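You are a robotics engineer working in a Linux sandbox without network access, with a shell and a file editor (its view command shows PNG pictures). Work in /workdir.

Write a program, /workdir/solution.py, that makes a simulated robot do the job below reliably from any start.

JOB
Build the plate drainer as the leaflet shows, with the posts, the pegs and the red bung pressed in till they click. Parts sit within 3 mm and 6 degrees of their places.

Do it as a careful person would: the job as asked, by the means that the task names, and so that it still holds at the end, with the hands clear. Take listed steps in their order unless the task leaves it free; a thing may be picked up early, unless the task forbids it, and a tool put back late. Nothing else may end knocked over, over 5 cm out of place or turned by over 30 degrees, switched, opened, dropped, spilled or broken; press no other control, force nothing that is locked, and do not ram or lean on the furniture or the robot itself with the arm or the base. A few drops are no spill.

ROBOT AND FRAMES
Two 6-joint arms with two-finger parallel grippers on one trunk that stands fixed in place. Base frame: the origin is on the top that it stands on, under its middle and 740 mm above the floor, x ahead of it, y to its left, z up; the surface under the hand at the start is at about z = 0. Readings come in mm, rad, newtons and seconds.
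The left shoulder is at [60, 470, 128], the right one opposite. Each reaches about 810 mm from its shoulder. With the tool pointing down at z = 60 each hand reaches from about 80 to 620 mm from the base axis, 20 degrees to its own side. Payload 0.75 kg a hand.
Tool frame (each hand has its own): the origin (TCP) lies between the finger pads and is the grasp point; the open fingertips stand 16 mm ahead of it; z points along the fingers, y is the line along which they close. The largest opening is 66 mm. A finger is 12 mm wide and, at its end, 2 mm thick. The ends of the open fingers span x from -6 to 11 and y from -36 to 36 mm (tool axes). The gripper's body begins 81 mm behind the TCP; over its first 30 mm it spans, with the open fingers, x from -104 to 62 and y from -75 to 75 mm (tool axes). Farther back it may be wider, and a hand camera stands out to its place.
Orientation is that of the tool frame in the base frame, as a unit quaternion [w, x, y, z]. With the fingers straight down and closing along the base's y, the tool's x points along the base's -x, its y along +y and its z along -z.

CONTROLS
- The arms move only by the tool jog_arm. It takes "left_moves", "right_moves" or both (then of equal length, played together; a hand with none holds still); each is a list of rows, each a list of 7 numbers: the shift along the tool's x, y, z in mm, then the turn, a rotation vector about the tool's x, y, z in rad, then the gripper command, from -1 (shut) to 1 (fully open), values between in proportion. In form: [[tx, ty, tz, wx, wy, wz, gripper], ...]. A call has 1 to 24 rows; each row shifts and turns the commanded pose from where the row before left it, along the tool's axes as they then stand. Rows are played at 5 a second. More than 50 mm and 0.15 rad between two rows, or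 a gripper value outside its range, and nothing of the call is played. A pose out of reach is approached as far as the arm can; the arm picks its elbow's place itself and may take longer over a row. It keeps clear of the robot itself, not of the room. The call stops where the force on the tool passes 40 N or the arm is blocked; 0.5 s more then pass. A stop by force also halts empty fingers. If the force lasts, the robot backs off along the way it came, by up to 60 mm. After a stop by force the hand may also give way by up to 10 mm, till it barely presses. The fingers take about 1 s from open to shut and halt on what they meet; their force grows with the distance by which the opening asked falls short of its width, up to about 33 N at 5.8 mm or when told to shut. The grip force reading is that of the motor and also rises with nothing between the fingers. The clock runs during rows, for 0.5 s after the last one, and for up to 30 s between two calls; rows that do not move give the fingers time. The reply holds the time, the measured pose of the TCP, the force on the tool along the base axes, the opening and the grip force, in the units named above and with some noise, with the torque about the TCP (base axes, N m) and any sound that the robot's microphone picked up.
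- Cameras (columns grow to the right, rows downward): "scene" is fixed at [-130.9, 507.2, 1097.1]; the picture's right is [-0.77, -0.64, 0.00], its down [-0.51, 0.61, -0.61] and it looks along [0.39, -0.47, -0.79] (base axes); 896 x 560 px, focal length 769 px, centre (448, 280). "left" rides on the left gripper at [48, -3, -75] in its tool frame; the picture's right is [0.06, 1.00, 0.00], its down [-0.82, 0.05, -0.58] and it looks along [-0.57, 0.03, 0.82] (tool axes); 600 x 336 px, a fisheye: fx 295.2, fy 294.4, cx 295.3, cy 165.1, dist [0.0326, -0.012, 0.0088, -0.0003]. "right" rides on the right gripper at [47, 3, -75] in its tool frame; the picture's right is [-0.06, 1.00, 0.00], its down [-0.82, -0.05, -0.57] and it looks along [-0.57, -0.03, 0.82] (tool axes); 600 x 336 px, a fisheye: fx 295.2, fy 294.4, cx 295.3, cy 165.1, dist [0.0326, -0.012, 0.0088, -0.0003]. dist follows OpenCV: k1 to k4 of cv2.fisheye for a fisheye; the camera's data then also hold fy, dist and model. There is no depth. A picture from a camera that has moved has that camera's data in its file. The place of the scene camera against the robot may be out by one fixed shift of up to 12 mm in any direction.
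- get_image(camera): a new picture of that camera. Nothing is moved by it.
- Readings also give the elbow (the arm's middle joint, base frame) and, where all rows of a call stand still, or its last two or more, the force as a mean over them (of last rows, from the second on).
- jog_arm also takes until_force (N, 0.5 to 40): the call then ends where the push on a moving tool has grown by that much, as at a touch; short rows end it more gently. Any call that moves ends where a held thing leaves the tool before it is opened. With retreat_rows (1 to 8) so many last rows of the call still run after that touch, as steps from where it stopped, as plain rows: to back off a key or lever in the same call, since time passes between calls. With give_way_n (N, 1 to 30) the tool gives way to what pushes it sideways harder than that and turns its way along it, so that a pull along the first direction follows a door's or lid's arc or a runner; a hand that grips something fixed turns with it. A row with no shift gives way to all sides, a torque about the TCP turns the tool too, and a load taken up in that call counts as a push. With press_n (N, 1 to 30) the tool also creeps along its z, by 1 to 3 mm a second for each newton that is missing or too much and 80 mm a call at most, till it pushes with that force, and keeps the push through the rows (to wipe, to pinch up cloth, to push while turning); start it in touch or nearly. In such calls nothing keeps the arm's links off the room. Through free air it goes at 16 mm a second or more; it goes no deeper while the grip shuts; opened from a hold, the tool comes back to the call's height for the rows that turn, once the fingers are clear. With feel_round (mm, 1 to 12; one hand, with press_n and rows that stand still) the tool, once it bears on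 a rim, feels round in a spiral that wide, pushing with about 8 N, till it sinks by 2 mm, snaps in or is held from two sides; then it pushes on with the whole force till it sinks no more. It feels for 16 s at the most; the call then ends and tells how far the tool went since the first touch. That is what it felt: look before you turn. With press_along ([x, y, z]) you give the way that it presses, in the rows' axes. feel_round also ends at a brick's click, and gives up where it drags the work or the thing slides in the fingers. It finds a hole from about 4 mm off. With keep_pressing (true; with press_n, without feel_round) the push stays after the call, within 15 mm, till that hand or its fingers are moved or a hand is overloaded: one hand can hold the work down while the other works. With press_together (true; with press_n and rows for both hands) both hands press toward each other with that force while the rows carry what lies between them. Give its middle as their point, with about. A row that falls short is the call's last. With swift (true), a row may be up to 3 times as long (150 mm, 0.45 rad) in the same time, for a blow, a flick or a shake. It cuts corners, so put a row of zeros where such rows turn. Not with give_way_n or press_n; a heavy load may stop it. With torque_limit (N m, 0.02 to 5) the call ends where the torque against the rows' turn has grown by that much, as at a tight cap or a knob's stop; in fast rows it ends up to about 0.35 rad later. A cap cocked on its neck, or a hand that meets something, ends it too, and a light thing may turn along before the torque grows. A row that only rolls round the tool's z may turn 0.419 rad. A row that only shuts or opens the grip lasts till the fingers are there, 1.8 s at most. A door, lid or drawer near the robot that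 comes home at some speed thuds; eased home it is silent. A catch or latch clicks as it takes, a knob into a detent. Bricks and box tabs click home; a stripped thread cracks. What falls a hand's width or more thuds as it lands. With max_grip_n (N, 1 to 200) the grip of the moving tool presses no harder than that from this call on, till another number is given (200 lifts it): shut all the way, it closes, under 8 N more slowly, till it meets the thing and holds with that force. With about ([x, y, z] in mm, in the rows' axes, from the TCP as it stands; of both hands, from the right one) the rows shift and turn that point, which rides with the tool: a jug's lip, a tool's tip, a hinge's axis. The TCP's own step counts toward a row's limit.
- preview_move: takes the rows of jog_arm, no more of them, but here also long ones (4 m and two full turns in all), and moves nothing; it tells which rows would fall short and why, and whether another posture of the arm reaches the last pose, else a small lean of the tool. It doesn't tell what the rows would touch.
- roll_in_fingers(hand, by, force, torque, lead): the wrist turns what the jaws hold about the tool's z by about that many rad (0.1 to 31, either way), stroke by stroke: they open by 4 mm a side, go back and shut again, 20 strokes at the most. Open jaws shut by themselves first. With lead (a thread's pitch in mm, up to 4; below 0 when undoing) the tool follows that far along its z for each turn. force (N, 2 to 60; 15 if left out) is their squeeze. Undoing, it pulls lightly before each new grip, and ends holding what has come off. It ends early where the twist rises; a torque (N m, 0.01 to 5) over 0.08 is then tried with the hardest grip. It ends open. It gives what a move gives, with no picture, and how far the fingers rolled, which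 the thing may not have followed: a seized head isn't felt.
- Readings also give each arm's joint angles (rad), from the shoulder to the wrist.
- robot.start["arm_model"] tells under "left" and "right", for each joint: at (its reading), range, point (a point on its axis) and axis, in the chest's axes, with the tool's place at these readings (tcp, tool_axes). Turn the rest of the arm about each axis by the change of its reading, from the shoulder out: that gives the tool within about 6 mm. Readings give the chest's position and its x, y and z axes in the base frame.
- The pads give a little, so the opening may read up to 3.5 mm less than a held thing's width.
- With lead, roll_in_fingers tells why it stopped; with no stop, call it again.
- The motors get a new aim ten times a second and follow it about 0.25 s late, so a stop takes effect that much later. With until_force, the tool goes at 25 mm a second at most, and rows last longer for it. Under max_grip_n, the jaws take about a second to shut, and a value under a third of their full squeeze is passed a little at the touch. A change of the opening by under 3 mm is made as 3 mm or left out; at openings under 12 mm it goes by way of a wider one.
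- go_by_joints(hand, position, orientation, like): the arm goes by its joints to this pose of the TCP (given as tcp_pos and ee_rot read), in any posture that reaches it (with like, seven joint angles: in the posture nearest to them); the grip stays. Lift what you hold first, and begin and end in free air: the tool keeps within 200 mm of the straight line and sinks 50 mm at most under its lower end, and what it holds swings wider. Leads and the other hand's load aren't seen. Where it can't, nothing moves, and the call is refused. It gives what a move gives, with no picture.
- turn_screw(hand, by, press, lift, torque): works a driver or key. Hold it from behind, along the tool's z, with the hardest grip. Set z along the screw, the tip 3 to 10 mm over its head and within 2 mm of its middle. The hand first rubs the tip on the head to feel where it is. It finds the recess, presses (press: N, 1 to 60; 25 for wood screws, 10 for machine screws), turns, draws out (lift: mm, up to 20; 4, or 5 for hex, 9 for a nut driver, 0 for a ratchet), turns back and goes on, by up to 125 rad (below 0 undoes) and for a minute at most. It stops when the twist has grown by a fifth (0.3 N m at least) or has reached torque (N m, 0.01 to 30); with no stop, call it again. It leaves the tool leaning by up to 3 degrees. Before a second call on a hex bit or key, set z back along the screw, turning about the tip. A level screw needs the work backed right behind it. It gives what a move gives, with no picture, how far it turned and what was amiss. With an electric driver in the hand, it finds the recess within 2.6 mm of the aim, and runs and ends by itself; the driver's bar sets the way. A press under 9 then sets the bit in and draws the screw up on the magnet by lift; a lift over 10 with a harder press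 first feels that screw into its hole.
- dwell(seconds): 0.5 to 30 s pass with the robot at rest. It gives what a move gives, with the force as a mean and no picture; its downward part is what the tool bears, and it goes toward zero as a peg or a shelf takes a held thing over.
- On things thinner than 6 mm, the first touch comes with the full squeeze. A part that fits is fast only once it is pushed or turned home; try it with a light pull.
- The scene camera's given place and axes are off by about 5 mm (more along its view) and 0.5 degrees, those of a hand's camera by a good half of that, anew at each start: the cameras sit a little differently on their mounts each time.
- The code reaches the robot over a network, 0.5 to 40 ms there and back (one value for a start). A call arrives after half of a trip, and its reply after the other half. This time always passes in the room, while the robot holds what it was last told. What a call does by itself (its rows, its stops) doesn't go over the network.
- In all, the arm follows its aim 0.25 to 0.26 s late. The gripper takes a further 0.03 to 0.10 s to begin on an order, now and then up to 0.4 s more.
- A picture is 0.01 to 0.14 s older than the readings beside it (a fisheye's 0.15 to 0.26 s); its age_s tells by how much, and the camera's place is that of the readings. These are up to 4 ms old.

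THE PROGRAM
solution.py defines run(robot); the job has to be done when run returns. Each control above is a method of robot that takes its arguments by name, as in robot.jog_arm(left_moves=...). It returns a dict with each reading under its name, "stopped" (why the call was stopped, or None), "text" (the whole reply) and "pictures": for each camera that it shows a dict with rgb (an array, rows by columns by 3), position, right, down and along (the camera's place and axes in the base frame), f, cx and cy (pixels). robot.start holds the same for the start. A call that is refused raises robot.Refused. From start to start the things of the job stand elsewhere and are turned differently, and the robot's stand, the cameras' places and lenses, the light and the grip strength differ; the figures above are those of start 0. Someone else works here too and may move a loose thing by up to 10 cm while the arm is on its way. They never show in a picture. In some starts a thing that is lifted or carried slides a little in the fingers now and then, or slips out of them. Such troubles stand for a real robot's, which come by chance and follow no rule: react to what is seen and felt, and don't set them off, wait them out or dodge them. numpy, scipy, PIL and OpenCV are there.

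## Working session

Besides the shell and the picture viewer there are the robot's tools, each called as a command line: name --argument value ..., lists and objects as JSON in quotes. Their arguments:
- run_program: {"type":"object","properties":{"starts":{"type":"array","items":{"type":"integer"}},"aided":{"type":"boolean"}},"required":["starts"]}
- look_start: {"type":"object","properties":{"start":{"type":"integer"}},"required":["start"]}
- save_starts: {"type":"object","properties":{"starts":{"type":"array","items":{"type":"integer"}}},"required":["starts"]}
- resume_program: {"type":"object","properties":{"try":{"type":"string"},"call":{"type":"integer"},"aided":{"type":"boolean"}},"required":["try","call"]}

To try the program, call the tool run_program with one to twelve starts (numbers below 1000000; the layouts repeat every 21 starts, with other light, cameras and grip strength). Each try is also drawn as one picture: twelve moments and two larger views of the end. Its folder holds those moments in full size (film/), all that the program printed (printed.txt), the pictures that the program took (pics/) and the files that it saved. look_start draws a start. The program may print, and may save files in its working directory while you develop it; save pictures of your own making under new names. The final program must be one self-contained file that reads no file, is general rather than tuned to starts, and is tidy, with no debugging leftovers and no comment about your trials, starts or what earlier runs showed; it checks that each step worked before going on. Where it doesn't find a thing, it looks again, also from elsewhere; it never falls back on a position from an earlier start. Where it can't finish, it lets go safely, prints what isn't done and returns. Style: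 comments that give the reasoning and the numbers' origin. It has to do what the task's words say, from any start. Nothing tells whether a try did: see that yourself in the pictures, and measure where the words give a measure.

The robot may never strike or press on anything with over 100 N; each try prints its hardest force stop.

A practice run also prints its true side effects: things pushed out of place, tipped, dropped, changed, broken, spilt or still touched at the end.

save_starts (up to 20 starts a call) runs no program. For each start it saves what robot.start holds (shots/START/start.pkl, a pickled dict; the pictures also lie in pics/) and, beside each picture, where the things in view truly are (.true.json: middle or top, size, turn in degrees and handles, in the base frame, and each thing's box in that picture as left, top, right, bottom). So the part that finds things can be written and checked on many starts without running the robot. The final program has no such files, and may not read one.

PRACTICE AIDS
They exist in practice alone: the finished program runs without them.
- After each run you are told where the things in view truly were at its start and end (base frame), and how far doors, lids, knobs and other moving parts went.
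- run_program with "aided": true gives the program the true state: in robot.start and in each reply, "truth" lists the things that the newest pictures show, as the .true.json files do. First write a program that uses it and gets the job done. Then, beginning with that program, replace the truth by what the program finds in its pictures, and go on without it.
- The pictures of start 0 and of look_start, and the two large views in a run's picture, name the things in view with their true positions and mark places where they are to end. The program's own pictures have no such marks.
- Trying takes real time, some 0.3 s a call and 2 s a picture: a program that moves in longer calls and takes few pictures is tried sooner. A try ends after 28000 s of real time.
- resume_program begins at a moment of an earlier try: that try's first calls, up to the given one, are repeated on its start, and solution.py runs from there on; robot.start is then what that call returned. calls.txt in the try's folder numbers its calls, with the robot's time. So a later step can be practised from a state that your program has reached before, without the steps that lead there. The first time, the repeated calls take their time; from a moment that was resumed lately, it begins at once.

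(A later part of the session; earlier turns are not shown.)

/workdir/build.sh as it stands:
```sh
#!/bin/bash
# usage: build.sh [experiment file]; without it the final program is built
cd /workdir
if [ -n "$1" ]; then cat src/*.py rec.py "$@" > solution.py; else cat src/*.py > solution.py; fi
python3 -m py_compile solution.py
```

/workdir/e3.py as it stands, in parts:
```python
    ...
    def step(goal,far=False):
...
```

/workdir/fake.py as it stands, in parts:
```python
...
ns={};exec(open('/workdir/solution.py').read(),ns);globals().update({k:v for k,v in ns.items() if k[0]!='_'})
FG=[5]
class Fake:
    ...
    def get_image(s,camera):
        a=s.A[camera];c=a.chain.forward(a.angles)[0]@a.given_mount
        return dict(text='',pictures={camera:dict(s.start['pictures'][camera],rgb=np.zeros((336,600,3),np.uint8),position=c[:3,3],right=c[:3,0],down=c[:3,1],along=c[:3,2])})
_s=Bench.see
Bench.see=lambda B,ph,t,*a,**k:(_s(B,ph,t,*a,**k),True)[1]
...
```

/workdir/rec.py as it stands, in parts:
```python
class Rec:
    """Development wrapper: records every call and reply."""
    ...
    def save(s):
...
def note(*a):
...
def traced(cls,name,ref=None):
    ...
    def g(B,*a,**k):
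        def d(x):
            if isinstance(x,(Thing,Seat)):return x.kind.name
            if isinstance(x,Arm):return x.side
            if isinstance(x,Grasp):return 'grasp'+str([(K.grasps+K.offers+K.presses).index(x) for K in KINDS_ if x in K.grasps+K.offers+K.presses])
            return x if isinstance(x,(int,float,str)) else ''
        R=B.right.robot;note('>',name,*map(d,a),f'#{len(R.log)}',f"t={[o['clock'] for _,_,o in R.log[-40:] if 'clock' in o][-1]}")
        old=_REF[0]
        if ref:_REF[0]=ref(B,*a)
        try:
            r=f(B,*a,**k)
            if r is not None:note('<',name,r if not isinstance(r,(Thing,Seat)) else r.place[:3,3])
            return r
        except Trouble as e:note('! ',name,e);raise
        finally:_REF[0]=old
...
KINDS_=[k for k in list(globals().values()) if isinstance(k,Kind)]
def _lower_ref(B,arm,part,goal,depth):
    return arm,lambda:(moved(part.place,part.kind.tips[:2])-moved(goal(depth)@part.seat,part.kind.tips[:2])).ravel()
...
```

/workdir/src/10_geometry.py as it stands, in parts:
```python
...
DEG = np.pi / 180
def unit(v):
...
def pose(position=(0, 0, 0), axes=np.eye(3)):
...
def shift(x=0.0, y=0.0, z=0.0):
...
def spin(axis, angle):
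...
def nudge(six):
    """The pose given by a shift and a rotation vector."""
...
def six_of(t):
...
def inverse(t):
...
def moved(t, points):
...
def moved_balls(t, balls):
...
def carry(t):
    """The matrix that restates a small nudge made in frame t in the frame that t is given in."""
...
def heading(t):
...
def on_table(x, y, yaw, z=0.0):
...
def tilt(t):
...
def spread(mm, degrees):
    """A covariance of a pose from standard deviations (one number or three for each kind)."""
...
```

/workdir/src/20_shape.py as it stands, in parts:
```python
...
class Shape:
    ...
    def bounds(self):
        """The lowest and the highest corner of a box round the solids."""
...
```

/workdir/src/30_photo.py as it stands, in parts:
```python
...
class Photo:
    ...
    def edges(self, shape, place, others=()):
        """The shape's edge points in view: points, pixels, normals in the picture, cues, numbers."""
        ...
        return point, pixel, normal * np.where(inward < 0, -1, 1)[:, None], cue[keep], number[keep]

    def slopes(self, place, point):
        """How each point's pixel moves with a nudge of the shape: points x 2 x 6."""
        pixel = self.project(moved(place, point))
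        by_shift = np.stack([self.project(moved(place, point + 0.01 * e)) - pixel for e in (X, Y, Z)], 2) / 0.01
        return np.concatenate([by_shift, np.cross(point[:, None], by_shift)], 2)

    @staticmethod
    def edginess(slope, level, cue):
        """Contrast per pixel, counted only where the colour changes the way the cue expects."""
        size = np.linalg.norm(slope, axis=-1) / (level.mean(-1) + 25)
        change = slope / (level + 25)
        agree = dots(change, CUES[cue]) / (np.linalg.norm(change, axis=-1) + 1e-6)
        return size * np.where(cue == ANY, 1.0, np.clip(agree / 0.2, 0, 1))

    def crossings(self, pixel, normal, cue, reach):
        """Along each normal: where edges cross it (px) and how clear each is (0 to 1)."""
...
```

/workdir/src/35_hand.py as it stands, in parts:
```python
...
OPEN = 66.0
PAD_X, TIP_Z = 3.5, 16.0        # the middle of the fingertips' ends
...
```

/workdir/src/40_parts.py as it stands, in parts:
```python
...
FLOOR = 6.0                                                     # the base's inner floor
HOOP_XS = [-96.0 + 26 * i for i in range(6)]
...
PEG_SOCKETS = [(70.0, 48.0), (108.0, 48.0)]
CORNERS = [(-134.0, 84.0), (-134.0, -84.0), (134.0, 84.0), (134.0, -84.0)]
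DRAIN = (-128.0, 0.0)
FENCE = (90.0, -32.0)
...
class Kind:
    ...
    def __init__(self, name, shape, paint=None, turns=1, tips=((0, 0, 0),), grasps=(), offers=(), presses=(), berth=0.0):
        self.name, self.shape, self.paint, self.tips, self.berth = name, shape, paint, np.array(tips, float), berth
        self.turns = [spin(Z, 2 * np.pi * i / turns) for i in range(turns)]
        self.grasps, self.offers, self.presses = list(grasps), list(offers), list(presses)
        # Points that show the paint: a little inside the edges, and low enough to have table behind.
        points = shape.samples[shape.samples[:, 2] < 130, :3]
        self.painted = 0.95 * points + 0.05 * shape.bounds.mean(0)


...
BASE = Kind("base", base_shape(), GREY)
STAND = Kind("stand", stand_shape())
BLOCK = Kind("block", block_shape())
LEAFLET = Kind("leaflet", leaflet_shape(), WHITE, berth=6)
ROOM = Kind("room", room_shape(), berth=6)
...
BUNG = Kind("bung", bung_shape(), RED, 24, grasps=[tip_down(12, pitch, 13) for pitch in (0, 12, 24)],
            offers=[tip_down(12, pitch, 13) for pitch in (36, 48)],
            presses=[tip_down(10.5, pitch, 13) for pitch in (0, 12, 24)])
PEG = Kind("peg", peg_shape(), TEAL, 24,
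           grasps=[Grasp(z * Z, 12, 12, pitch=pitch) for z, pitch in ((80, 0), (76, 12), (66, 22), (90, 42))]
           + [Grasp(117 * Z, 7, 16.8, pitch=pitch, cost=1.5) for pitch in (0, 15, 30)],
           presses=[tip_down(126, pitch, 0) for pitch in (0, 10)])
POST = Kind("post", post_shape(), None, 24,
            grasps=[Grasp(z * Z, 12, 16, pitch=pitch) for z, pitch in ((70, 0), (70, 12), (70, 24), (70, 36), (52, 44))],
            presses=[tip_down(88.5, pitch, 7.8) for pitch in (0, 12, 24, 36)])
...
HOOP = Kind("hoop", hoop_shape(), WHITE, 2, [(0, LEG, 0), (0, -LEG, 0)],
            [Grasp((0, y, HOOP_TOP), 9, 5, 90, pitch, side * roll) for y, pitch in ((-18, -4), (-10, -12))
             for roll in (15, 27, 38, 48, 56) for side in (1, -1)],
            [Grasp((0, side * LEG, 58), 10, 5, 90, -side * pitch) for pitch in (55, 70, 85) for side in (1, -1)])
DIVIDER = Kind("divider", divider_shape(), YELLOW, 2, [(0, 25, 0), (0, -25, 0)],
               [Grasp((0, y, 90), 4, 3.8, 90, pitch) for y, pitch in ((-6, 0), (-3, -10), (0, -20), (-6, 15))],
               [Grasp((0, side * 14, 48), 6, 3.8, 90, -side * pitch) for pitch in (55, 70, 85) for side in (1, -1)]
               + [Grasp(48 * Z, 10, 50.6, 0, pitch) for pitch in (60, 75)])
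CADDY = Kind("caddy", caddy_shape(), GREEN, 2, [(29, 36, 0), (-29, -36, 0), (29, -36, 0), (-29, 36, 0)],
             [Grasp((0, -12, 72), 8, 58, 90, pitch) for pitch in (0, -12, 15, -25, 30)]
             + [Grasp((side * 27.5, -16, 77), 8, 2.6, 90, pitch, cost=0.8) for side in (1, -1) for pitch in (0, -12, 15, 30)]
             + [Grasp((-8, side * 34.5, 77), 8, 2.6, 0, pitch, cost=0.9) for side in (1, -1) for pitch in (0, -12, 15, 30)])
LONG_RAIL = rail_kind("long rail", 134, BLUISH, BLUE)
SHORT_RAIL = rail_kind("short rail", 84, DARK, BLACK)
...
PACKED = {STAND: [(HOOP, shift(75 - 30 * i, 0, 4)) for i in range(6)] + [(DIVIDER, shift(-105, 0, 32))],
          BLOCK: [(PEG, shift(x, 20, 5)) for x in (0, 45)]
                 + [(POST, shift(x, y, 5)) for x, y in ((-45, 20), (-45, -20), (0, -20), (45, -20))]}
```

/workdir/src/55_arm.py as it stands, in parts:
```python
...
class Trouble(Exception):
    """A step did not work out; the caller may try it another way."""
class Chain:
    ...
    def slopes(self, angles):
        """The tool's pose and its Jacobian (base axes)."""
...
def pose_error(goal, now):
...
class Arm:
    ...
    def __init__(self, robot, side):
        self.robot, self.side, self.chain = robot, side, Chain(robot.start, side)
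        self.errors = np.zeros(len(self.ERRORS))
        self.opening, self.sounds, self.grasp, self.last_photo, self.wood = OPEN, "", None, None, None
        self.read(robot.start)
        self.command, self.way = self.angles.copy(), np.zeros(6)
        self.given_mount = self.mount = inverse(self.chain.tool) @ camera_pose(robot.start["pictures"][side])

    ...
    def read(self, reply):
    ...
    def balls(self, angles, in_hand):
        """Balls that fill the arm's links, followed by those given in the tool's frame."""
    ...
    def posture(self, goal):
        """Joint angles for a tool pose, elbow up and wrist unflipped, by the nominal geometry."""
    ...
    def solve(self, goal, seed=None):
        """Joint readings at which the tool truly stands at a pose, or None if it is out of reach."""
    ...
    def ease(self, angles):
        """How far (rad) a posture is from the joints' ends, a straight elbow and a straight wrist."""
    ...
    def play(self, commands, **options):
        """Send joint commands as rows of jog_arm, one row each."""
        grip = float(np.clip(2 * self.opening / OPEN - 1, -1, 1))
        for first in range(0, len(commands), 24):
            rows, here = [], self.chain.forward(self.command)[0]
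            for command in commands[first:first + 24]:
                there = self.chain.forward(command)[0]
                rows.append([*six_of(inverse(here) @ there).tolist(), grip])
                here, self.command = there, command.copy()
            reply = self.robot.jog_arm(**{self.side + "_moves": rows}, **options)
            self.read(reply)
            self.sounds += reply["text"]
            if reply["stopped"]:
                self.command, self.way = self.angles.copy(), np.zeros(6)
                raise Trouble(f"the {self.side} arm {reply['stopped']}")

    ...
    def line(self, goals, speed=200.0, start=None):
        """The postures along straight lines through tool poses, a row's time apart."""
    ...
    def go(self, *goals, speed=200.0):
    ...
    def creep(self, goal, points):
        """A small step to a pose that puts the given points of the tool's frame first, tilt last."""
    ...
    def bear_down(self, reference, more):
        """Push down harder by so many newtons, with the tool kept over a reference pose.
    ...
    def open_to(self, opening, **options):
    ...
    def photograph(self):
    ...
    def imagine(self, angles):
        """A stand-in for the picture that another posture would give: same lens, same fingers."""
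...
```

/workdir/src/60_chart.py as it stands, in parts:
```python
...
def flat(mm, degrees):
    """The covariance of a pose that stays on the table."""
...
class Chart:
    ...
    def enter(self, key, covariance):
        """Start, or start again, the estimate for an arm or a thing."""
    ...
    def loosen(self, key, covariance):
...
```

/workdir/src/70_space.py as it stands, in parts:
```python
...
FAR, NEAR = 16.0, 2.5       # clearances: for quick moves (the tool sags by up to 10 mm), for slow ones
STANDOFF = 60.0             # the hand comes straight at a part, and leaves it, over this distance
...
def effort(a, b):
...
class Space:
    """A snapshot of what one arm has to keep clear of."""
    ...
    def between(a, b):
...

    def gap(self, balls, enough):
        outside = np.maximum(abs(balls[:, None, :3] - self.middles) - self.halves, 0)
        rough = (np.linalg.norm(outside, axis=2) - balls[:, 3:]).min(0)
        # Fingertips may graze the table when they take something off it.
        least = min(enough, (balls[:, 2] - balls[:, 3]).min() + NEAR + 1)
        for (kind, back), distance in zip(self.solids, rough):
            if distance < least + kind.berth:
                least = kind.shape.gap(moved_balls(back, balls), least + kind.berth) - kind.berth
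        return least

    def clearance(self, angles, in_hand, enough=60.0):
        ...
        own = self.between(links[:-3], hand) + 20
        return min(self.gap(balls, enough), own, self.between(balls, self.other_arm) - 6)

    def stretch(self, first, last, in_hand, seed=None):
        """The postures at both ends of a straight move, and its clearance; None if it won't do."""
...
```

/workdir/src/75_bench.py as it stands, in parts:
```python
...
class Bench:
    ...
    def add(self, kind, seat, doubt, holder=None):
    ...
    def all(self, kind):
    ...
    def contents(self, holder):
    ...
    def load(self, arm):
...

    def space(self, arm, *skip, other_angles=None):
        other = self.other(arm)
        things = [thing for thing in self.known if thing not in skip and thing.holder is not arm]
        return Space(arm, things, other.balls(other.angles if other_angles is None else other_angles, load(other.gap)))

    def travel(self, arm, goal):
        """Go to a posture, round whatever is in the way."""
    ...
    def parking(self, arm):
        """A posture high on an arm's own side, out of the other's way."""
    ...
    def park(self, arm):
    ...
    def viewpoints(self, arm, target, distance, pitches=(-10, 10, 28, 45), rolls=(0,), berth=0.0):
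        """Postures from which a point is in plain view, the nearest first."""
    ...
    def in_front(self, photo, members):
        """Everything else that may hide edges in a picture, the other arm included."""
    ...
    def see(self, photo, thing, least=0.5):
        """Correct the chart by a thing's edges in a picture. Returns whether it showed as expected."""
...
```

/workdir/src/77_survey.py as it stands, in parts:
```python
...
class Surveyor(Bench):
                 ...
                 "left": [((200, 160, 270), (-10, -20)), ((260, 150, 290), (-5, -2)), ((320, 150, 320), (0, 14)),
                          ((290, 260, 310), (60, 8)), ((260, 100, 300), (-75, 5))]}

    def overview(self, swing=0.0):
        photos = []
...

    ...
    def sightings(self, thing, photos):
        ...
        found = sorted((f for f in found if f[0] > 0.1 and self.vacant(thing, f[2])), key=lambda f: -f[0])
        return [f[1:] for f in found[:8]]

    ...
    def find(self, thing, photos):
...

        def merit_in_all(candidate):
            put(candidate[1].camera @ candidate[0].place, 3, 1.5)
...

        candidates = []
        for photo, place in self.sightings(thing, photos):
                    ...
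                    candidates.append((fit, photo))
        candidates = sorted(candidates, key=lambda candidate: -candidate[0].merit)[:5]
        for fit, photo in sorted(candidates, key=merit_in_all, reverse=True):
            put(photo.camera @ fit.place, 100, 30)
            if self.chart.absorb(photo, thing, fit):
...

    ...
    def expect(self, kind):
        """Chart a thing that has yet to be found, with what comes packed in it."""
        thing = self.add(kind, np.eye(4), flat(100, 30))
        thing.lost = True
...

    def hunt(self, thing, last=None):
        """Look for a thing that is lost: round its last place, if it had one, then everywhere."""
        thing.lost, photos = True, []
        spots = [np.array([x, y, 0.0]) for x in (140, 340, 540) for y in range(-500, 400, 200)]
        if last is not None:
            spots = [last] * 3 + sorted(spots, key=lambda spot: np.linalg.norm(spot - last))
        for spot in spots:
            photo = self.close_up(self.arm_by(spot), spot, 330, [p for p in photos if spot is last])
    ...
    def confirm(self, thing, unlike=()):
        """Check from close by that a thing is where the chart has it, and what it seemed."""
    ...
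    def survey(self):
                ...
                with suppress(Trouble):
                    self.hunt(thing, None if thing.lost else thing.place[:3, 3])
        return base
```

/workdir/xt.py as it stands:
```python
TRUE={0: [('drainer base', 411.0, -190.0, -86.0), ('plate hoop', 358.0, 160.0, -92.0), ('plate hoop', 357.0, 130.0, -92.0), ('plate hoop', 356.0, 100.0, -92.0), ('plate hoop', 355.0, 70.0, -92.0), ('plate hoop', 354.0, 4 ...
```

View /workdir/v/a.png

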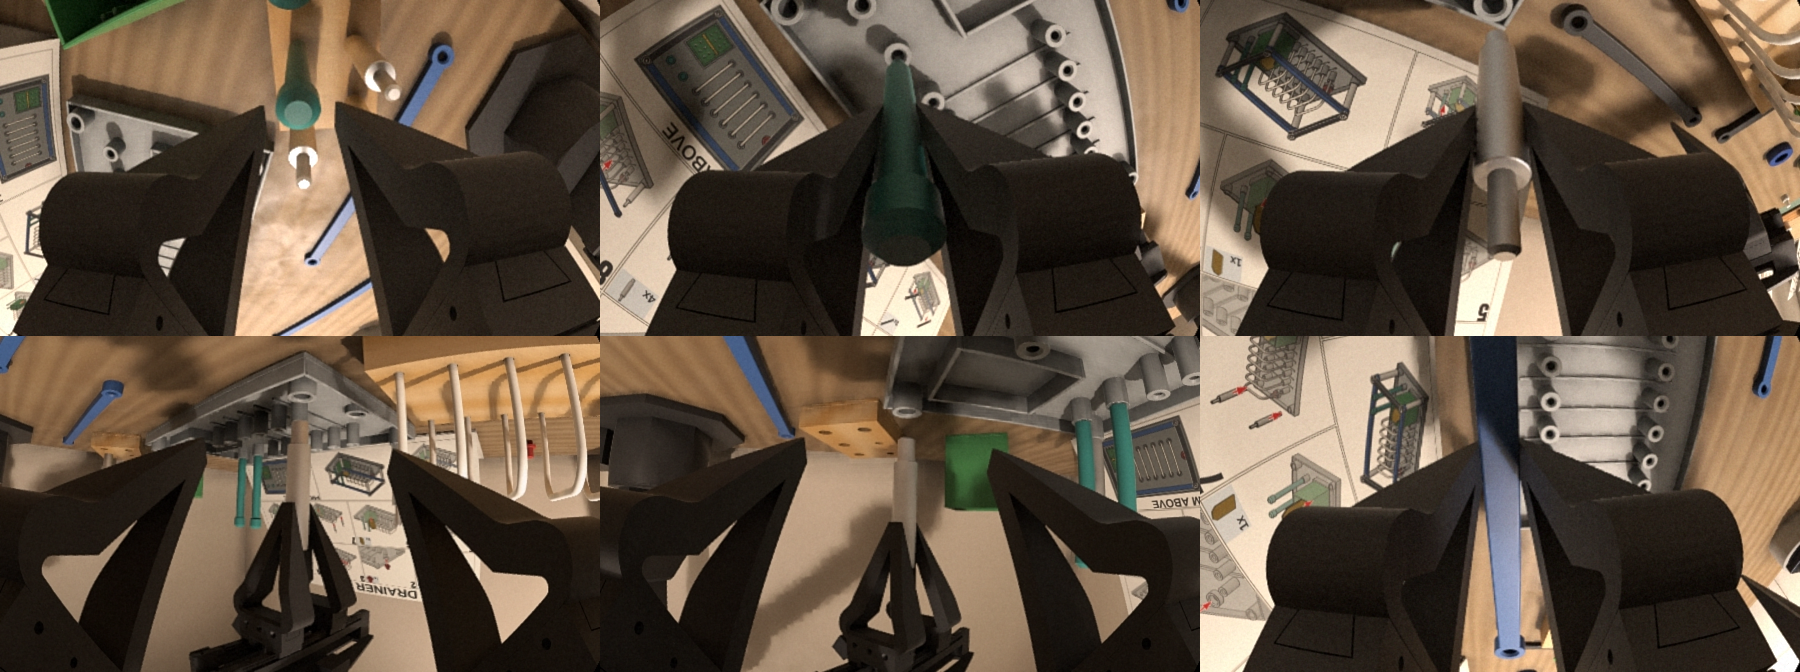

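```bash
cd /workdir; python3 - <<'E'
s=open('src/77_survey.py').read()
a=s.index("        def merit_in_all"); b=s.index("        candidates = []")
s=s[:a]+s[b:]
s=s.replace("""        candidates = sorted(candidates, key=lambda candidate: -candidate[0].merit)[:5]
        for fit, photo in sorted(candidates, key=merit_in_all, reverse=True):
""","""        for fit, photo in sorted(candidates, key=lambda candidate: -candidate[0].merit):
""")
s=s.replace("return [f[1:] for f in found[:8]]","return [f[1:] for f in found[:6]]")
open('src/77_survey.py','w').write(s)
s=open('src/30_photo.py').read()
s=s.replace('''    @staticmethod
    def edginess(''','''    def promise(self, shape, place, others):
        """The information on a shape's pose that this picture would give if every edge were clear."""
        point, _, normal, _, _ = self.edges(shape, place, others)
        rows = np.einsum("ni,nij->nj", normal, self.slopes(place, point))
        return rows.T @ rows

    @staticmethod
    def edginess(''')
open('src/30_photo.py','w').write(s)
E
cat > src/80_handling.py <<'E'
# ---------------------------------------------------------------------------------------------
# Handling: taking a part, fitting it and pressing it home.
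# ---------------------------------------------------------------------------------------------

class Seat:
    """Where a part belongs: a pose on a holder, `depth` mm below the mouth that it enters."""

    def __init__(self, kind, holder, where, depth):
        self.kind, self.holder, self.where, self.depth = kind, holder, where, depth

    @property
    def place(self):
        return self.holder.place @ self.where

    def misfit(self, part):
        """How far the part's tips are from their places, sideways and upward, and its tilt."""
        off = inverse(self.place) @ part.place
        tips = min((moved(off @ turn, self.kind.tips) - self.kind.tips for turn in self.kind.turns),
                   key=lambda miss: abs(miss).max())
        return np.hypot(tips[:, 0], tips[:, 1]).max(), tips[:, 2].max(), tilt(off)


class Handler(Surveyor):
    CLEAR = 20.0                # parts are carried this far above what they stand in
    PADS = [(PAD_X, 0, 10)]     # the point of the hand that a grasp has to get right

    def jostle(self, thing, mm):
        """Allow for a thing that stands on a level face having been pushed a little."""
        lever = carry(pose(axes=thing.place[:3, :3].T))
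        self.chart.loosen(thing, lever @ flat(mm, mm / 3) @ lever.T)

    @staticmethod
    def slip(part, mm):
        """The covariance of a held part's sliding between the pads, and turning about its grasp."""
        lever = carry(inverse(part.seat) @ shift(PAD_X, 0, 8))
        about_x = 1.5 * mm if part.kind is HOOP else 0.4 * mm
        return lever @ spread(np.array([1, 0.3, 1]) * mm, np.array([about_x, 1.5 * mm, 0.4 * mm])) @ lever.T

    def track(self, thing, photos):
        """Measure a thing, and what it stands in, in new pictures. Returns whether the thing showed."""
        root = thing.root
        for mm in (1.5, 10):
            if root.holder:
                self.chart.loosen(root, self.slip(root, mm / 2))
            else:
                self.jostle(root, mm)
            if any([self.see(photo, root, 0.45) for photo in photos]):
                return root is thing or any([self.see(photo, thing, 0.45) for photo in photos])
        root.lost = root.holder is None
        raise Trouble(f"the {root.kind.name} is not where it was seen")

    def holds(self, arm, part, place, rise, grasps):
        """Those of the grasps that work on the part if it stands at a place: {grasp: (cost, turn)}."""
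        space, found = self.space(arm, part, other_angles=self.parking(self.other(arm))), {}
        for grasp in grasps:
            for cost, turn in space.visits(place, part.kind, grasp, inverse(grasp.tool), rise)[:1]:
                found[grasp] = grasp.cost + cost, turn
        return found

    def rise(self, part):
        """How far a part has to be lifted to be clear of what it stands in."""
        if not isinstance(part.holder, Thing):
            return self.CLEAR + 10
        return self.CLEAR + {HOOP: 28, DIVIDER: 20 if part.holder.kind is STAND else 82}.get(part.kind, 20)

    def reach_for(self, arm, part, grasp, turn):
        """Bring the open hand to a grasp on a part, which is measured anew from close by."""
        def goal(back):
            return part.place @ turn @ grasp.tool @ shift(z=-back)

        arm.open_to(grasp.opening)
        for _ in range(3):
            self.travel(arm, arm.solve(goal(STANDOFF)))
            self.track(part, [arm.photograph()])
            if np.linalg.norm(pose_error(goal(STANDOFF), arm.place)[:3]) < 8:
                break
        arm.go(goal(18), speed=100)
        for back in (9, 3.5, 0.5, 0, 0):
            arm.creep(goal(back), self.PADS)
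            if np.linalg.norm(moved(arm.place, self.PADS) - moved(goal(0), self.PADS)) < 1.2:
                break
        return six_of(inverse(goal(0)) @ arm.place)

    @staticmethod
    def grips(arm):
        """Whether the fingers are shut on the part. The pads give, so the gap reads up to 3.5 mm less."""
        return max(arm.grasp.width - 4.5, 0.7) < arm.gap < arm.grasp.width + 2.5

    def pick(self, arm, part, grasp, turn):
        """Take a part from where it stands, or from the other hand."""
        other, source, rise = self.other(arm), part.root, self.rise(part)
        handed = part.holder is other
        if not handed:
            self.park(other)
        miss, arm.grasp = self.reach_for(arm, part, grasp, turn), grasp
        arm.open_to(0)
        if not self.grips(arm):
            self.withdraw(arm)
            raise Trouble(f"the {part.kind.name} did not come between the fingers")
        # The pads centre and square the part, but leave it as it was in their own plane.
        part.holder, part.seat = arm, inverse(grasp.tool @ nudge(miss * (1, 0, 1, 0, 1, 0)))
        self.chart.enter(part, spread(0.3, 0.3) + self.slip(part, 1.5))
        if handed:
            self.withdraw(other)
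            self.park(other)
        else:
            arm.go(shift(z=rise) @ arm.place, speed=60)
        if source is not part:
            self.jostle(source, 2)

    @staticmethod
    def withdraw(arm):
        arm.open_to(arm.grasp.opening)
        arm.go(arm.place @ shift(z=-STANDOFF), speed=80)

    def watch(self, part, unlike=()):
        """Put the free hand where its camera best tells the places of the held part's tips."""
        arm, watcher = part.holder, self.other(part.holder)

        def promise(hand, angles):
            photo = hand.imagine(angles)
            return photo.promise(part.kind.shape, inverse(photo.camera) @ part.place, self.in_front(photo, [part]))

        # A hand sees what it holds foreshortened and in its own shadow, so that counts for little.
        known = np.linalg.inv(spread(0.3, 0.3) + self.slip(part, 3)) + 0.02 * promise(arm, arm.angles)
        levers = np.vstack([(part.place[:3, :3] @ carry(shift(*-tip))[:3]) * [[1], [1], [0.4]] for tip in part.kind.tips])

        def blur(angles):
            stale = sum(effort(angles, old) < 0.4 for old in unlike)
            return np.trace(levers @ np.linalg.inv(known + 0.3 * promise(watcher, angles)) @ levers.T) * 10 ** stale

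        middle = moved(part.place, np.minimum(part.kind.shape.bounds.mean(0), 25))
        options = [angles for distance in (190, 250, 330, 440)
                   for angles in islice(self.viewpoints(watcher, middle, distance, (25, 40, 52, 64), berth=45), 0, 32, 2)]
        for angles in sorted(options, key=blur)[:3]:
            with suppress(Trouble):
                self.travel(watcher, angles)
                break
        return watcher.angles

    def sight(self, part, seat):
        """Measure the held part and its seat with both cameras. Returns whether the watcher saw it."""
        aside, own = self.other(part.holder).photograph(), part.holder.photograph()
        if seat.holder.holder:
            self.jostle(seat.holder, 0.5)
        self.track(seat.holder, [aside, own])
        for mm in (1.0, 5):
            self.chart.loosen(part, self.slip(part, mm))
            if self.see(aside, part, 0.5):
                self.see(own, part, 0.4)
                return True
        return False

    def lower(self, part, goal, depth, stop):
        """Lead the part's tips through a mouth at `depth` and on to `stop`. Returns how far they got.

        All steps go downward, so that the joints' friction, and with it the force read in free
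        air, stays the same from one to the next.
        """
        arm, tips = part.holder, moved(part.seat, part.kind.tips)

        def miss():
            off = moved(arm.place, tips) - moved(goal(0), tips)
            return np.hypot(off[:, 0], off[:, 1]).max(), off[:, 2].mean()

        for above in (9, 6.5, 4.5, 3.2, 2.2, 1.5):
            arm.creep(goal(depth + above), tips)
            if above < 5 and miss()[0] < 0.6:
                break
        free, height = max(arm.push, 1), depth + 3
        while height > stop and arm.push < free + 6:
            height = max(height - (3 if height > depth - 5 else 6), stop)
            arm.creep(goal(height), tips)
        return miss()[1]

    @staticmethod
    def press(arm, most, travel):
        """Push down till a click, till so many newtons, or till the tool has sunk by `travel`."""
        reference = arm.place
        for _ in range(12):
            if arm.clicked or arm.push > most - 1 or reference[2, 3] - arm.place[2, 3] > travel:
                break
            arm.bear_down(reference, min(6, most + 1 - arm.push))
        # Take the load off before the fingers open, or the hand would drop as they do.
        for _ in range(3):
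            if arm.push > 6:
                arm.bear_down(reference, 2 - arm.push)

    def fit(self, part, seat):
        """Put the held part into its seat and let go of it. Returns whether it clicked."""
        arm, kind, depth = part.holder, part.kind, seat.depth
        self.park(self.other(arm))
        visits = self.space(arm).visits(seat.place, kind, arm.grasp, part.seat, depth + self.CLEAR)
        if not visits:
            raise Trouble(f"the {kind.name} can't be fitted as it is held")
        turn, aim = visits[0][1], (0, 0)

        def goal(height):
            return shift(*aim, height) @ seat.place @ turn @ inverse(part.seat)

        self.travel(arm, arm.solve(goal(depth + self.CLEAR)))
        viewpoints, arm.clicked = [], False
        # After two misses the pictures may be off by the same amount each time: aim round them.
        for attempt, aim in enumerate([(0, 0), (0, 0), (0, 0), (1.5, 0), (-1.5, 0), (0, 1.5), (0, -1.5)]):
            while attempt in (0, 2) or len(viewpoints) < 4 and not self.sight(part, seat):
                viewpoints.append(self.watch(part, viewpoints))
                attempt = None
            arm.go(goal(depth + 14), speed=60)
            seen = self.sight(part, seat)
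            try:
                height = self.lower(part, goal, depth, min(6, depth - 3) if kind.presses else -1.5)
                if height < max(depth - 4, 7.5 * (kind is BUNG)) and (not seen or self.entered(part, seat)):
                    self.press(arm, *((33, 13) if kind.presses else (12, height)))
                    if arm.clicked or self.entered(part, seat, 3 if kind.presses else depth - 4) or not seen:
                        break
            except Trouble:
                self.check_grip(part)
            arm.go(shift(z=goal(depth + self.CLEAR)[2, 3] - arm.place[2, 3]) @ arm.place, speed=60)
        else:
            raise Trouble(f"the {kind.name} does not go in")
        part.holder, part.seat = seat.holder, seat.where @ turn
        self.chart.enter(part, spread(0.2, 0.3) if arm.clicked else spread((0.7, 0.7, 3), 1.2))
        self.withdraw(arm)
        return arm.clicked

    def entered(self, part, seat, by=-2.0):
        """Whether pictures show the held part in line with its seat, and so far below the mouth."""
        return self.sight(part, seat) and seat.misfit(part)[0] < 3 and seat.misfit(part)[1] < seat.depth - by

    def check_grip(self, part):
        """After a stop: if the part has left the fingers, chart it as lost and give up the step."""
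        arm = part.holder
        arm.open_to(0)
        if not self.grips(arm):
            part.holder, part.seat, part.lost = None, on_table(*part.place[:2, 3], 0), True
            raise Trouble(f"the {part.kind.name} slipped out of the fingers")

    def set_down(self, part, place):
        """Stand the held part on the table and let go of it."""
        arm = part.holder

        def goal(height):
            return shift(z=height) @ place @ inverse(part.seat)

        self.travel(arm, arm.solve(goal(self.CLEAR + 10)))
        self.see(arm.photograph(), part, 0.45)
        arm.go(goal(14), speed=60)
        self.lower(part, goal, 0, -2)
        part.holder, part.seat = None, on_table(*part.place[:2, 3], heading(part.place))
        self.chart.enter(part, flat(2, 3))
        self.withdraw(arm)

    def press_home(self, part):
        """Bear on a part that stands in its socket with the fingers' ends. Returns whether it clicked."""
        options = [(cost, arm, grasp, turn) for arm in self.arms
                   for grasp, (cost, turn) in self.holds(arm, part, part.place, 0, part.kind.presses).items()]
        if not options:
            raise Trouble(f"the {part.kind.name} can't be reached to be pressed")
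        _, arm, arm.grasp, turn = min(options, key=lambda option: option[0])
        self.park(self.other(arm))
        self.reach_for(arm, part, arm.grasp, turn)
        arm.open_to(0)
        arm.clicked = False
        with suppress(Trouble):
            self.press(arm, 36, 16)
        self.withdraw(arm)
        return arm.clicked

    def inspect(self, part, seat):
        """Measure a part that has been let go of against its seat."""
        if not self.track(part, [arm.photograph() for arm in self.arms]):
            self.chart.loosen(part, spread(2, 4))
            if not self.confirm(part):
                part.holder, part.seat, part.lost = None, on_table(*part.place[:2, 3], 0), True
                raise Trouble(f"the {part.kind.name} is not in its seat")
        return seat.misfit(part)


E
cat > src/85_passing.py <<'E'
# ---------------------------------------------------------------------------------------------
# Fetching: getting a part into a hand that can fit it, if need be by way of the other hand.
# ---------------------------------------------------------------------------------------------

class Fetcher(Handler):
    def fetch(self, parts, seat):
        """Get the handiest of some like parts into a hold that is good for a seat."""
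        for _ in range(5):
            fittings = {arm: self.holds(arm, parts[0], seat.place, seat.depth + self.CLEAR, seat.kind.grasps)
                        for arm in self.arms}
            part = next((part for part in parts if part.holder in self.arms), None)
            if part is None:
                self.pick(*self.choose(parts, fittings))
            elif part.holder.grasp in fittings[part.holder]:
                return part
            else:
                self.pass_on(part, fittings)
        raise Trouble(f"the {seat.kind.name} can't be brought to its seat")

    def choose(self, parts, fittings):
        """Which arm is to take which part, and how: straight to its seat if that can be done."""
        def options(grasps_of):
            found = [(cost + fittings[arm].get(grasp, (0,))[0], arm, part, grasp, turn) for arm in self.arms for part in parts
                     for grasp, (cost, turn) in self.holds(arm, part, part.place, self.rise(part), grasps_of(arm)).items()]
            return [option[1:] for option in sorted(found, key=lambda option: option[0])]

        for option in options(fittings.get):
            return option
        kind = parts[0].kind
        for arm, part, grasp, turn in options(lambda _: kind.grasps + kind.offers)[:12]:
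            if self.passage(arm, part, grasp, inverse(grasp.tool), fittings):
                return arm, part, grasp, turn
        raise Trouble(f"the {kind.name} is out of reach")

    def passage(self, giver, part, grasp, seat, fittings):
        return (self.relay if part.kind.stands else self.handover)(giver, part, grasp, seat, fittings)

    def pass_on(self, part, fittings):
        giver = part.holder
        self.park(self.other(giver))
        passage = self.passage(giver, part, giver.grasp, part.seat, fittings)
        if not passage:
            raise Trouble(f"the {part.kind.name} can't be passed on")
        if part.kind.stands:
            self.set_down(part, *passage)
        else:
            self.travel(giver, passage[0])
            self.pick(self.other(giver), part, *passage[1:])

    def relay(self, giver, part, grasp, seat, fittings):
        """A free place on the table where the giver can leave a part and a fitting hold can take it."""
        kind, space = part.kind, self.space(giver, part, other_angles=self.parking(self.other(giver)))
        yaws = np.arange(0, 2 * np.pi / len(kind.turns), 30 * DEG)
        places = []
        for taker, x, y in product(self.arms, range(150, 520, 30), range(-420, 240, 30)):
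            if fittings[taker]:
                # An arm works best some 400 mm from its shoulder.
                far = sum((np.hypot(*(arm.chain.points[0, :2] - (x, y))) - 400) ** 2 for arm in (giver, taker))
                places += [(far, taker, on_table(x, y, yaw)) for yaw in yaws]
        free = ((taker, place) for _, taker, place in sorted(places, key=lambda place: place[0])
                if space.gap(moved_balls(shift(z=25) @ place, kind.shape.balls) - (0, 0, 20, 0), 9) > 8
                and space.beside(moved_balls(place, kind.shape.balls), 26) > 25)
        found = []
        for taker, place in islice(free, 60):
            for cost, turn in space.visits(place, kind, grasp, seat, self.CLEAR + 10, 1):
                easiest = sorted(fittings[taker], key=fittings[taker].get)[:6]
                for other, (more, _) in self.holds(taker, part, place, self.CLEAR + 10, easiest).items():
                    found.append((cost + more + fittings[taker][other][0], place @ turn))
            if len(found) > 12:
                break
        return min(found, key=lambda option: option[0])[1:] if found else None

    def handover(self, giver, part, grasp, seat, fittings):
        """A posture in which the giver can hold out a part, and the other hand's grasp and turn."""
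        taker, pairs = self.other(giver), []
        held = load(grasp.width)
        leaving = np.vstack([moved_balls(shift(z=-back), load(grasp.opening)) for back in (0, 15, 40)])
        for other, turn in product(fittings[taker], part.kind.turns):
            tool = seat @ turn @ other.tool         # the taker's, in the giver's frame
            coming = np.vstack([moved_balls(tool @ shift(z=-back), load(other.opening)) for back in (0, 15, 40)])
            room = min(Space.between(held, coming), Space.between(leaving, moved_balls(tool, load(other.width))))
            if room > 9:
                pairs.append((fittings[taker][other][0] + 20 / min(room, 25), other, turn, tool))
        options = []
        for cost, other, turn, tool in sorted(pairs, key=lambda pair: pair[0])[:4]:
            # Both hands come from above, evenly to either side of the plumb line.
            down = unit(Z + tool[:3, 2])
            upright = Rotation.align_vectors([-Z], [down])[0].as_matrix()
            for x, y, yaw in product((260, 340), (-50, 50), np.arange(12) * 30 * DEG):
                mine = on_table(x, y, yaw, 200) @ pose(axes=upright)
                postures = giver.posture(mine), taker.posture(mine @ tool)
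                if giver.ease(postures[0]) > 0.05 and taker.ease(postures[1]) > 0.05:
                    options.append((cost + sum(map(strain, postures)), mine, other, turn, tool))
        space = self.space(giver, part, other_angles=self.parking(taker))
        for _, mine, other, turn, tool in sorted(options, key=lambda option: option[0])[:12]:
            going = space.stretch(mine, mine @ shift(z=-STANDOFF), load(grasp.opening))
            if going and space.clearance(going[0], load(grasp.width, part, seat)) > FAR:
                theirs = self.space(taker, part, other_angles=going[0], other_gap=grasp.width)
                if theirs.stretch(mine @ tool, mine @ tool @ shift(z=-STANDOFF), load(other.opening)):
                    return going[0], other, turn
        return None


E
cat > src/90_job.py <<'E'
# ---------------------------------------------------------------------------------------------
# The job.
# ---------------------------------------------------------------------------------------------

class Builder(Fetcher):
    def __init__(self, robot):
        super().__init__(robot)
        self.fitted = []

    def seats(self, base):
        """The leaflet's steps, in order."""
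        yield Seat(BUNG, base, shift(*DRAIN, 9), 7)
        for x in HOOP_XS:
            yield Seat(HOOP, base, shift(x, 0, 8), 24)
        for socket in PEG_SOCKETS:
            yield Seat(PEG, base, shift(*socket, 8), 18)
        yield Seat(CADDY, base, shift(*FENCE, FLOOR), 16)
        yield Seat(DIVIDER, self.all(CADDY)[0], shift(z=3) @ spin(Z, 90 * DEG), 82)
        for corner in CORNERS:
            yield Seat(POST, base, shift(*corner, 10), 18)
        for y in (84, -84):
            yield Seat(LONG_RAIL, base, shift(0, y, 98), 22)
        for x in (-134, 134):
            yield Seat(SHORT_RAIL, base, shift(x, 0, 108) @ spin(Z, 90 * DEG), 12)

    def at_hand(self, seat):
        """The parts still to be had for a seat. Whatever is lost and needed is looked for first."""
        parts = [part for part in self.all(seat.kind) if part not in self.fitted]
        for thing in [seat.holder.root] + [part.root for part in parts]:
            if thing.lost:
                self.hunt(thing)
        # A part that was left badly in this seat, or is in a hand, is dealt with before any other.
        return [part for part in parts if part.holder is seat.holder or part.holder in self.arms] or parts

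    def secure(self, part, seat, clicked):
        """Make sure that a part is home. A click tells so; else it has to show there, within 2 mm."""
        for presses_left in (2, 1, 0):
            if clicked:
                return
            aside, above, lean = self.inspect(part, seat)
            if aside > 2.5 or above > seat.depth - 2 or not (part.kind.presses and presses_left):
                break
            clicked = self.press_home(part)
        if max(aside, above) > 2.2 or lean > 5 * DEG:
            raise Trouble(f"the {part.kind.name} does not sit right")

    def recover(self):
        """After any trouble: see what the hands still hold, and draw empty ones back."""
        for arm in self.arms:
            with suppress(Trouble):
                for part in self.contents(arm):
                    self.check_grip(part)
            with suppress(Trouble):
                if not self.contents(arm) and arm.grasp and arm.place[2, 3] < 150:
                    self.withdraw(arm)

    def install(self, seat):
        for tries_left in range(5, -1, -1):
            try:
                part = self.fetch(self.at_hand(seat), seat)
                self.secure(part, seat, self.fit(part, seat))
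                return self.fitted.append(part)
            except Trouble as trouble:
                print(f"Fitting a {seat.kind.name}: {trouble}.")
                self.recover()
                if not tries_left:
                    raise

    def build(self):
        for seat in self.seats(self.survey()):
            self.install(seat)

    def finish(self):
        for arm in self.arms:
            with suppress(Trouble):
                self.park(arm)


def run(robot):
    builder = Builder(robot)
    try:
        builder.build()
    except Trouble as trouble:
        print(f"Not done: {trouble}.")
    builder.finish()
E
python3 - <<'E'
import re
s=open('/workdir/src/55_arm.py').read()
s=s.replace('''self.opening, self.sounds, self.grasp, self.last_photo, self.wood = OPEN, "", None, None, None''','''self.opening, self.clicked, self.grasp, self.last_photo, self.wood = OPEN, False, None, None, None''')
s=s.replace('''self.sounds += reply["text"]''','''self.clicked |= "snap" in reply["text"]''')
open('/workdir/src/55_arm.py','w').write(s)
s=open('/workdir/src/75_bench.py').read()
s=s.replace('''    def space(self, arm, *skip, other_angles=None):
        other = self.other(arm)
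        things = [thing for thing in self.known if thing not in skip and thing.holder is not arm]
        return Space(arm, things, other.balls(other.angles if other_angles is None else other_angles, load(other.gap)))
''','''    def space(self, arm, *skip, other_angles=None, other_gap=None):
        other = self.other(arm)
        things = [thing for thing in self.known if thing not in skip and thing.holder is not arm]
        angles = other.angles if other_angles is None else other_angles
        return Space(arm, things, other.balls(angles, load(other_gap or other.gap)))
''')
open('/workdir/src/75_bench.py','w').write(s)
s=open('/workdir/src/70_space.py').read()
s=s.replace('''    def gap(self, balls, enough):
        outside = np.maximum(abs(balls[:, None, :3] - self.middles) - self.halves, 0)
        rough = (np.linalg.norm(outside, axis=2) - balls[:, 3:]).min(0)
        # Fingertips may graze the table when they take something off it.
        least = min(enough, (balls[:, 2] - balls[:, 3]).min() + NEAR + 1)
''','''    def gap(self, balls, least):
        """The distance from some balls to the nearest thing, or `least` if that is less."""
        outside = np.maximum(abs(balls[:, None, :3] - self.middles) - self.halves, 0)
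        rough = (np.linalg.norm(outside, axis=2) - balls[:, 3:]).min(0)
''')
s=s.replace('''        return min(self.gap(balls, enough), own, self.between(balls, self.other_arm) - 6)
''','''        # Fingertips may graze the table when they take something off it.
        table = (balls[:, 2] - balls[:, 3]).min() + NEAR + 1
        return self.gap(balls, min(enough, own, table, self.between(balls, self.other_arm) - 6))
''')
open('/workdir/src/70_space.py','w').write(s)
s=open('/workdir/src/85_passing.py').read()
s=s.replace('''                if space.gap(moved_balls(shift(z=25) @ place, kind.shape.balls) - (0, 0, 20, 0), 9) > 8
                and space.beside(moved_balls(place, kind.shape.balls), 26) > 25)''','''                if space.gap(moved_balls(place, kind.shape.balls), 26) > 25)''')
open('/workdir/src/85_passing.py','w').write(s)
s=open('/workdir/src/40_parts.py').read()
s=s.replace('''        self.grasps, self.offers, self.presses = list(grasps), list(offers), list(presses)
''','''        self.grasps, self.offers, self.presses = list(grasps), list(offers), list(presses)
        # A thing stands by itself if its foot is at least a third as wide as it is high.
        size = np.ptp(shape.bounds, axis=0)
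        self.stands = 3 * size[:2].min() > size[2]
''')
open('/workdir/src/40_parts.py','w').write(s)
s=open('/workdir/src/77_survey.py').read()
s=s.replace('''    def hunt(self, thing, last=None):
        """Look for a thing that is lost: round its last place, if it had one, then everywhere."""
        thing.lost, photos = True, []
        spots = [np.array([x, y, 0.0]) for x in (140, 340, 540) for y in range(-500, 400, 200)]
        if last is not None:
            spots = [last] * 3 + sorted(spots, key=lambda spot: np.linalg.norm(spot - last))
''','''    def hunt(self, thing):
        """Look for a thing that is lost: round its last place, if it had one, then everywhere."""
        thing.lost, photos, last = True, [], thing.place[:3, 3]
        spots = [np.array([x, y, 0.0]) for x in (140, 340, 540) for y in range(300, -600, -200)]
        if last.any():
            spots = [last] * 3 + sorted(spots, key=lambda spot: np.linalg.norm(spot - last))
''')
s=s.replace("self.hunt(thing, None if thing.lost else thing.place[:3, 3])","self.hunt(thing)")
open('/workdir/src/77_survey.py','w').write(s)
E
grep -n "lost\|seat" src/77_survey.py | head -30
```

```text
64:            thing.seat = on_table(*place[:2, 3], heading(place))
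81:                thing.lost = False
111:        thing.lost = True
112:        for part, seat in PACKED.get(kind, ()):
113:            self.add(part, seat, spread(0.2, 0.3), thing)
117:        """Look for a thing that is lost: round its last place, if it had one, then everywhere."""
118:        thing.lost, photos, last = True, [], thing.place[:3, 3]
127:            thing.lost = True
165:            if thing.holder is None and thing.kind not in (TRUNK, ROOM, LEAFLET, BASE) and (thing.lost or not self.confirm(thing)):
```

```bash
cd /workdir; python3 - <<'E'
s=open('src/80_handling.py').read()
a=s.index("        viewpoints, arm.clicked = [], False"); b=s.index("        part.holder, part.seat = seat.holder, seat.where @ turn")
s=s[:a]+'''        viewpoints, arm.clicked = [], False
        # After a few misses the pictures may be off by the same amount each time: aim round them.
        for attempt, aim in enumerate([(0, 0), (0, 0), (0, 0), (1.5, 0), (-1.5, 0), (0, 1.5), (0, -1.5)]):
            if attempt in (0, 2):
                viewpoints.append(self.watch(part, viewpoints))
            while not self.sight(part, seat) and len(viewpoints) < 3:
                viewpoints.append(self.watch(part, viewpoints))
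            arm.go(goal(depth + 14), speed=60)
            seen = self.sight(part, seat)
            try:
                height = self.lower(part, goal, depth, min(6, depth - 3) if kind.presses else -1.5)
                if height < max(depth - 4, 8):
                    self.press(arm, *((33, 13) if kind.presses else (12, height - 0.7)))
                    # A part can also swing aside in the fingers, which the readings wouldn't tell.
                    if arm.clicked or not seen or self.shows_in(part, seat, depth - 3 if kind.presses else 4):
                        break
            except Trouble:
                self.check_grip(part)
            arm.go(shift(z=goal(depth + self.CLEAR)[2, 3] - arm.place[2, 3]) @ arm.place, speed=60)
        else:
            raise Trouble(f"the {kind.name} does not go in")
'''+s[b:]
a=s.index("    def entered("); b=s.index("    def check_grip")
s=s[:a]+'''    def shows_in(self, part, seat, height):
        """Whether pictures show the held part in line with its seat, and at most so high above it."""
        return self.sight(part, seat) and (np.array(seat.misfit(part)[:2]) < (3, height)).all()

'''+s[b:]
s=s.replace('''            if any([self.see(photo, root, 0.45) for photo in photos]):
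                return''','''            if any([self.see(photo, root, 0.45) for photo in photos]):
                root.lost = False
                return''')
open('src/80_handling.py','w').write(s)
s=open('src/75_bench.py').read()
s=s.replace('''        things = [thing for thing in self.known if thing not in skip and thing.holder is not arm]
''','''        # A holder that is lost can't be far, so its last place is still kept clear of.
        things = [thing for thing in self.things if thing not in skip and thing.holder is not arm
                  and (not thing.root.lost or self.contents(thing.root))]
''')
open('src/75_bench.py','w').write(s)
s=open('src/77_survey.py').read()
s=s.replace('''        candidates = []
''','''        candidates, last = [], thing.seat
''').replace('''                thing.lost = False
                return True
        return False
''','''                thing.lost = False
                return True
        thing.seat = last
        return False
''')
s=s.replace("thing = self.add(kind, np.eye(4), flat(100, 30))","thing = self.add(kind, self.NOWHERE, flat(100, 30))")
s=s.replace("        if last.any():","        if last[0] > 0:")
s=s.replace('''    def overview(self''','''    NOWHERE = shift(x=-1000)        # where things are charted till they are found

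    def overview(self''').replace('''(-75, 5))]}

    NOWHERE''','''(-75, 5))]}
    NOWHERE''')
open('src/77_survey.py','w').write(s)
s=open('rec.py').read()
s=s[:s.index("def _lower_ref")]+'''def _lower_ref(B,part,goal,depth,stop):
    return part.holder,lambda:(moved(part.place,part.kind.tips[:2])-moved(goal(depth)@part.seat,part.kind.tips[:2])).ravel()
def _press_ref(B,arm,*a):
    r=arm.place;return arm,lambda:pose_error(arm.place,r)*(1,1,1,57,57,57)
_pr=Handler.press;Handler.press=lambda B,*a:_pr(*a)
traced(Handler,'lower',_lower_ref);traced(Handler,'press',_press_ref)
for n_ in('pick','reach_for','fit','inspect','press_home','shows_in','set_down','watch'):traced(Handler,n_)
for n_ in('hunt','confirm','find','calibrate'):traced(Surveyor,n_)
for n_ in('install','recover'):traced(Builder,n_)
_run=run
def run(robot):
    robot=Rec(robot)
    try:_run(robot)
    except Exception:
        note(traceback.format_exc());print(traceback.format_exc()[-300:])
    finally:robot.save()
'''
s=s.replace("""f"t={[o['clock'] for _,_,o in R.log[-40:] if 'clock' in o][-1]}")""","""f"t={[o['clock'] for _,_,o in R.log[-40:] if 'clock' in o][-1]} cpu={time.process_time():.0f}")""")
open('rec.py','w').write(s)
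s=open('fake.py').read()
s=s[:s.index("_s=Bench.see")]+'''Bench.see=lambda B,ph,t,*a,**k:True
_r=Handler.reach_for
def _r2(B,arm,part,g,t):
    FG[arm.side]=max(g.width-1,0);return _r(B,arm,part,g,t)
Handler.reach_for=_r2
def _press(B,arm,most,travel):arm.clicked=most>20
Handler.press=_press
exec(open('/workdir/xt.py').read())
ROOMS={1:(744,-637),18:(744,-686)}
def survey(B):
    T={}
    for name,x,y,yaw in TRUE[n%21]:T.setdefault(name,[]).append(on_table(x,y,yaw*DEG))
    b=T['drainer base'][0];lx=b[0,3]+130
    if n%21==10:lx=545
    B.add(ROOM,on_table(*ROOMS.get(n%21,(744,-585)),0),flat(10,1));B.add(LEAFLET,on_table(lx,b[1,3],0),flat(10,1));B.add(LEAFLET,on_table(542,510,0),flat(10,1))
    base=B.add(BASE,b,flat(1,.3))
    h=T['plate hoop'];c=np.mean([t[:3,3] for t in h],0)
    stand=B.add(STAND,pose(c,h[0][:3,:3]),flat(5,1.5));block=B.add(BLOCK,T['corner post'][0]@shift(45,20),flat(5,2))
    for H in(stand,block):
        for k,s in PACKED[H.kind]:B.add(k,s,spread(.2,.3),H)
    for name,k in(('spoon caddy',CADDY),('drain bung',BUNG),('long rail',LONG_RAIL),('short rail',SHORT_RAIL)):
        for t in T.get(name,[]):B.add(k,t,flat(5,2))
    for a in B.arms:a.photograph()
    return base
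Surveyor.survey=survey
if len(sys.argv)>1 and sys.argv[1]=='quick':
    sys.argv.pop(1);Handler.watch=lambda B,p,u=():B.other(p.holder).angles
if __name__=='__main__':
  for n in map(int,sys.argv[1:]):
    os.makedirs(f'/tmp/f_start{n}',exist_ok=True);os.chdir(f'/tmp/f_start{n}');ns['_LOG'][0]=None;print('==',n,flush=True);ns['run'](Fake(n))
'''
s=s.replace("FG=[5]","FG={'left':5,'right':5}").replace("FG[0])","FG[d])").replace("rgb=np.zeros((336,600,3),np.uint8)","rgb=np.zeros((336,600,3),np.uint8)+9")
open('fake.py','w').write(s)
E
echo "" > none.py; ./build.sh none.py; (time python3 fake.py 0) 2>&1 | tail -20; grep -v "^    " /tmp/f_start0/trace.txt | grep "^> \(install\|pick\|fit\|set_down\)\|^!" | head -80
```

```text
== 0
Fitting a hoop: the hoop does not go in.
Fitting a hoop: the hoop does not go in.
Fitting a hoop: the hoop does not go in.
Fitting a hoop: the hoop does not go in.
Fitting a hoop: the hoop does not go in.
Fitting a hoop: the hoop does not go in.
Not done: the hoop does not go in.
real time 30 from 14:43:37

real	0m31.498s
user	0m30.584s
sys	0m0.356s
> install bung #3 t=0.0 cpu=1
> pick left bung grasp[2]  #3 t=0.0 cpu=2
> fit bung bung #15 t=0.0 cpu=2
> install hoop #46 t=0.0 cpu=4
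> pick right hoop grasp[0]  #46 t=0.0 cpu=6
> fit hoop hoop #56 t=0.0 cpu=8
!  fit the hoop does not go in
> fit hoop hoop #209 t=0.0 cpu=12
!  fit the hoop does not go in
> fit hoop hoop #363 t=0.0 cpu=16
!  fit the hoop does not go in
> fit hoop hoop #517 t=0.0 cpu=20
!  fit the hoop does not go in
> fit hoop hoop #671 t=0.0 cpu=24
!  fit the hoop does not go in
> fit hoop hoop #825 t=0.0 cpu=28
!  fit the hoop does not go in
!  install the hoop does not go in
```

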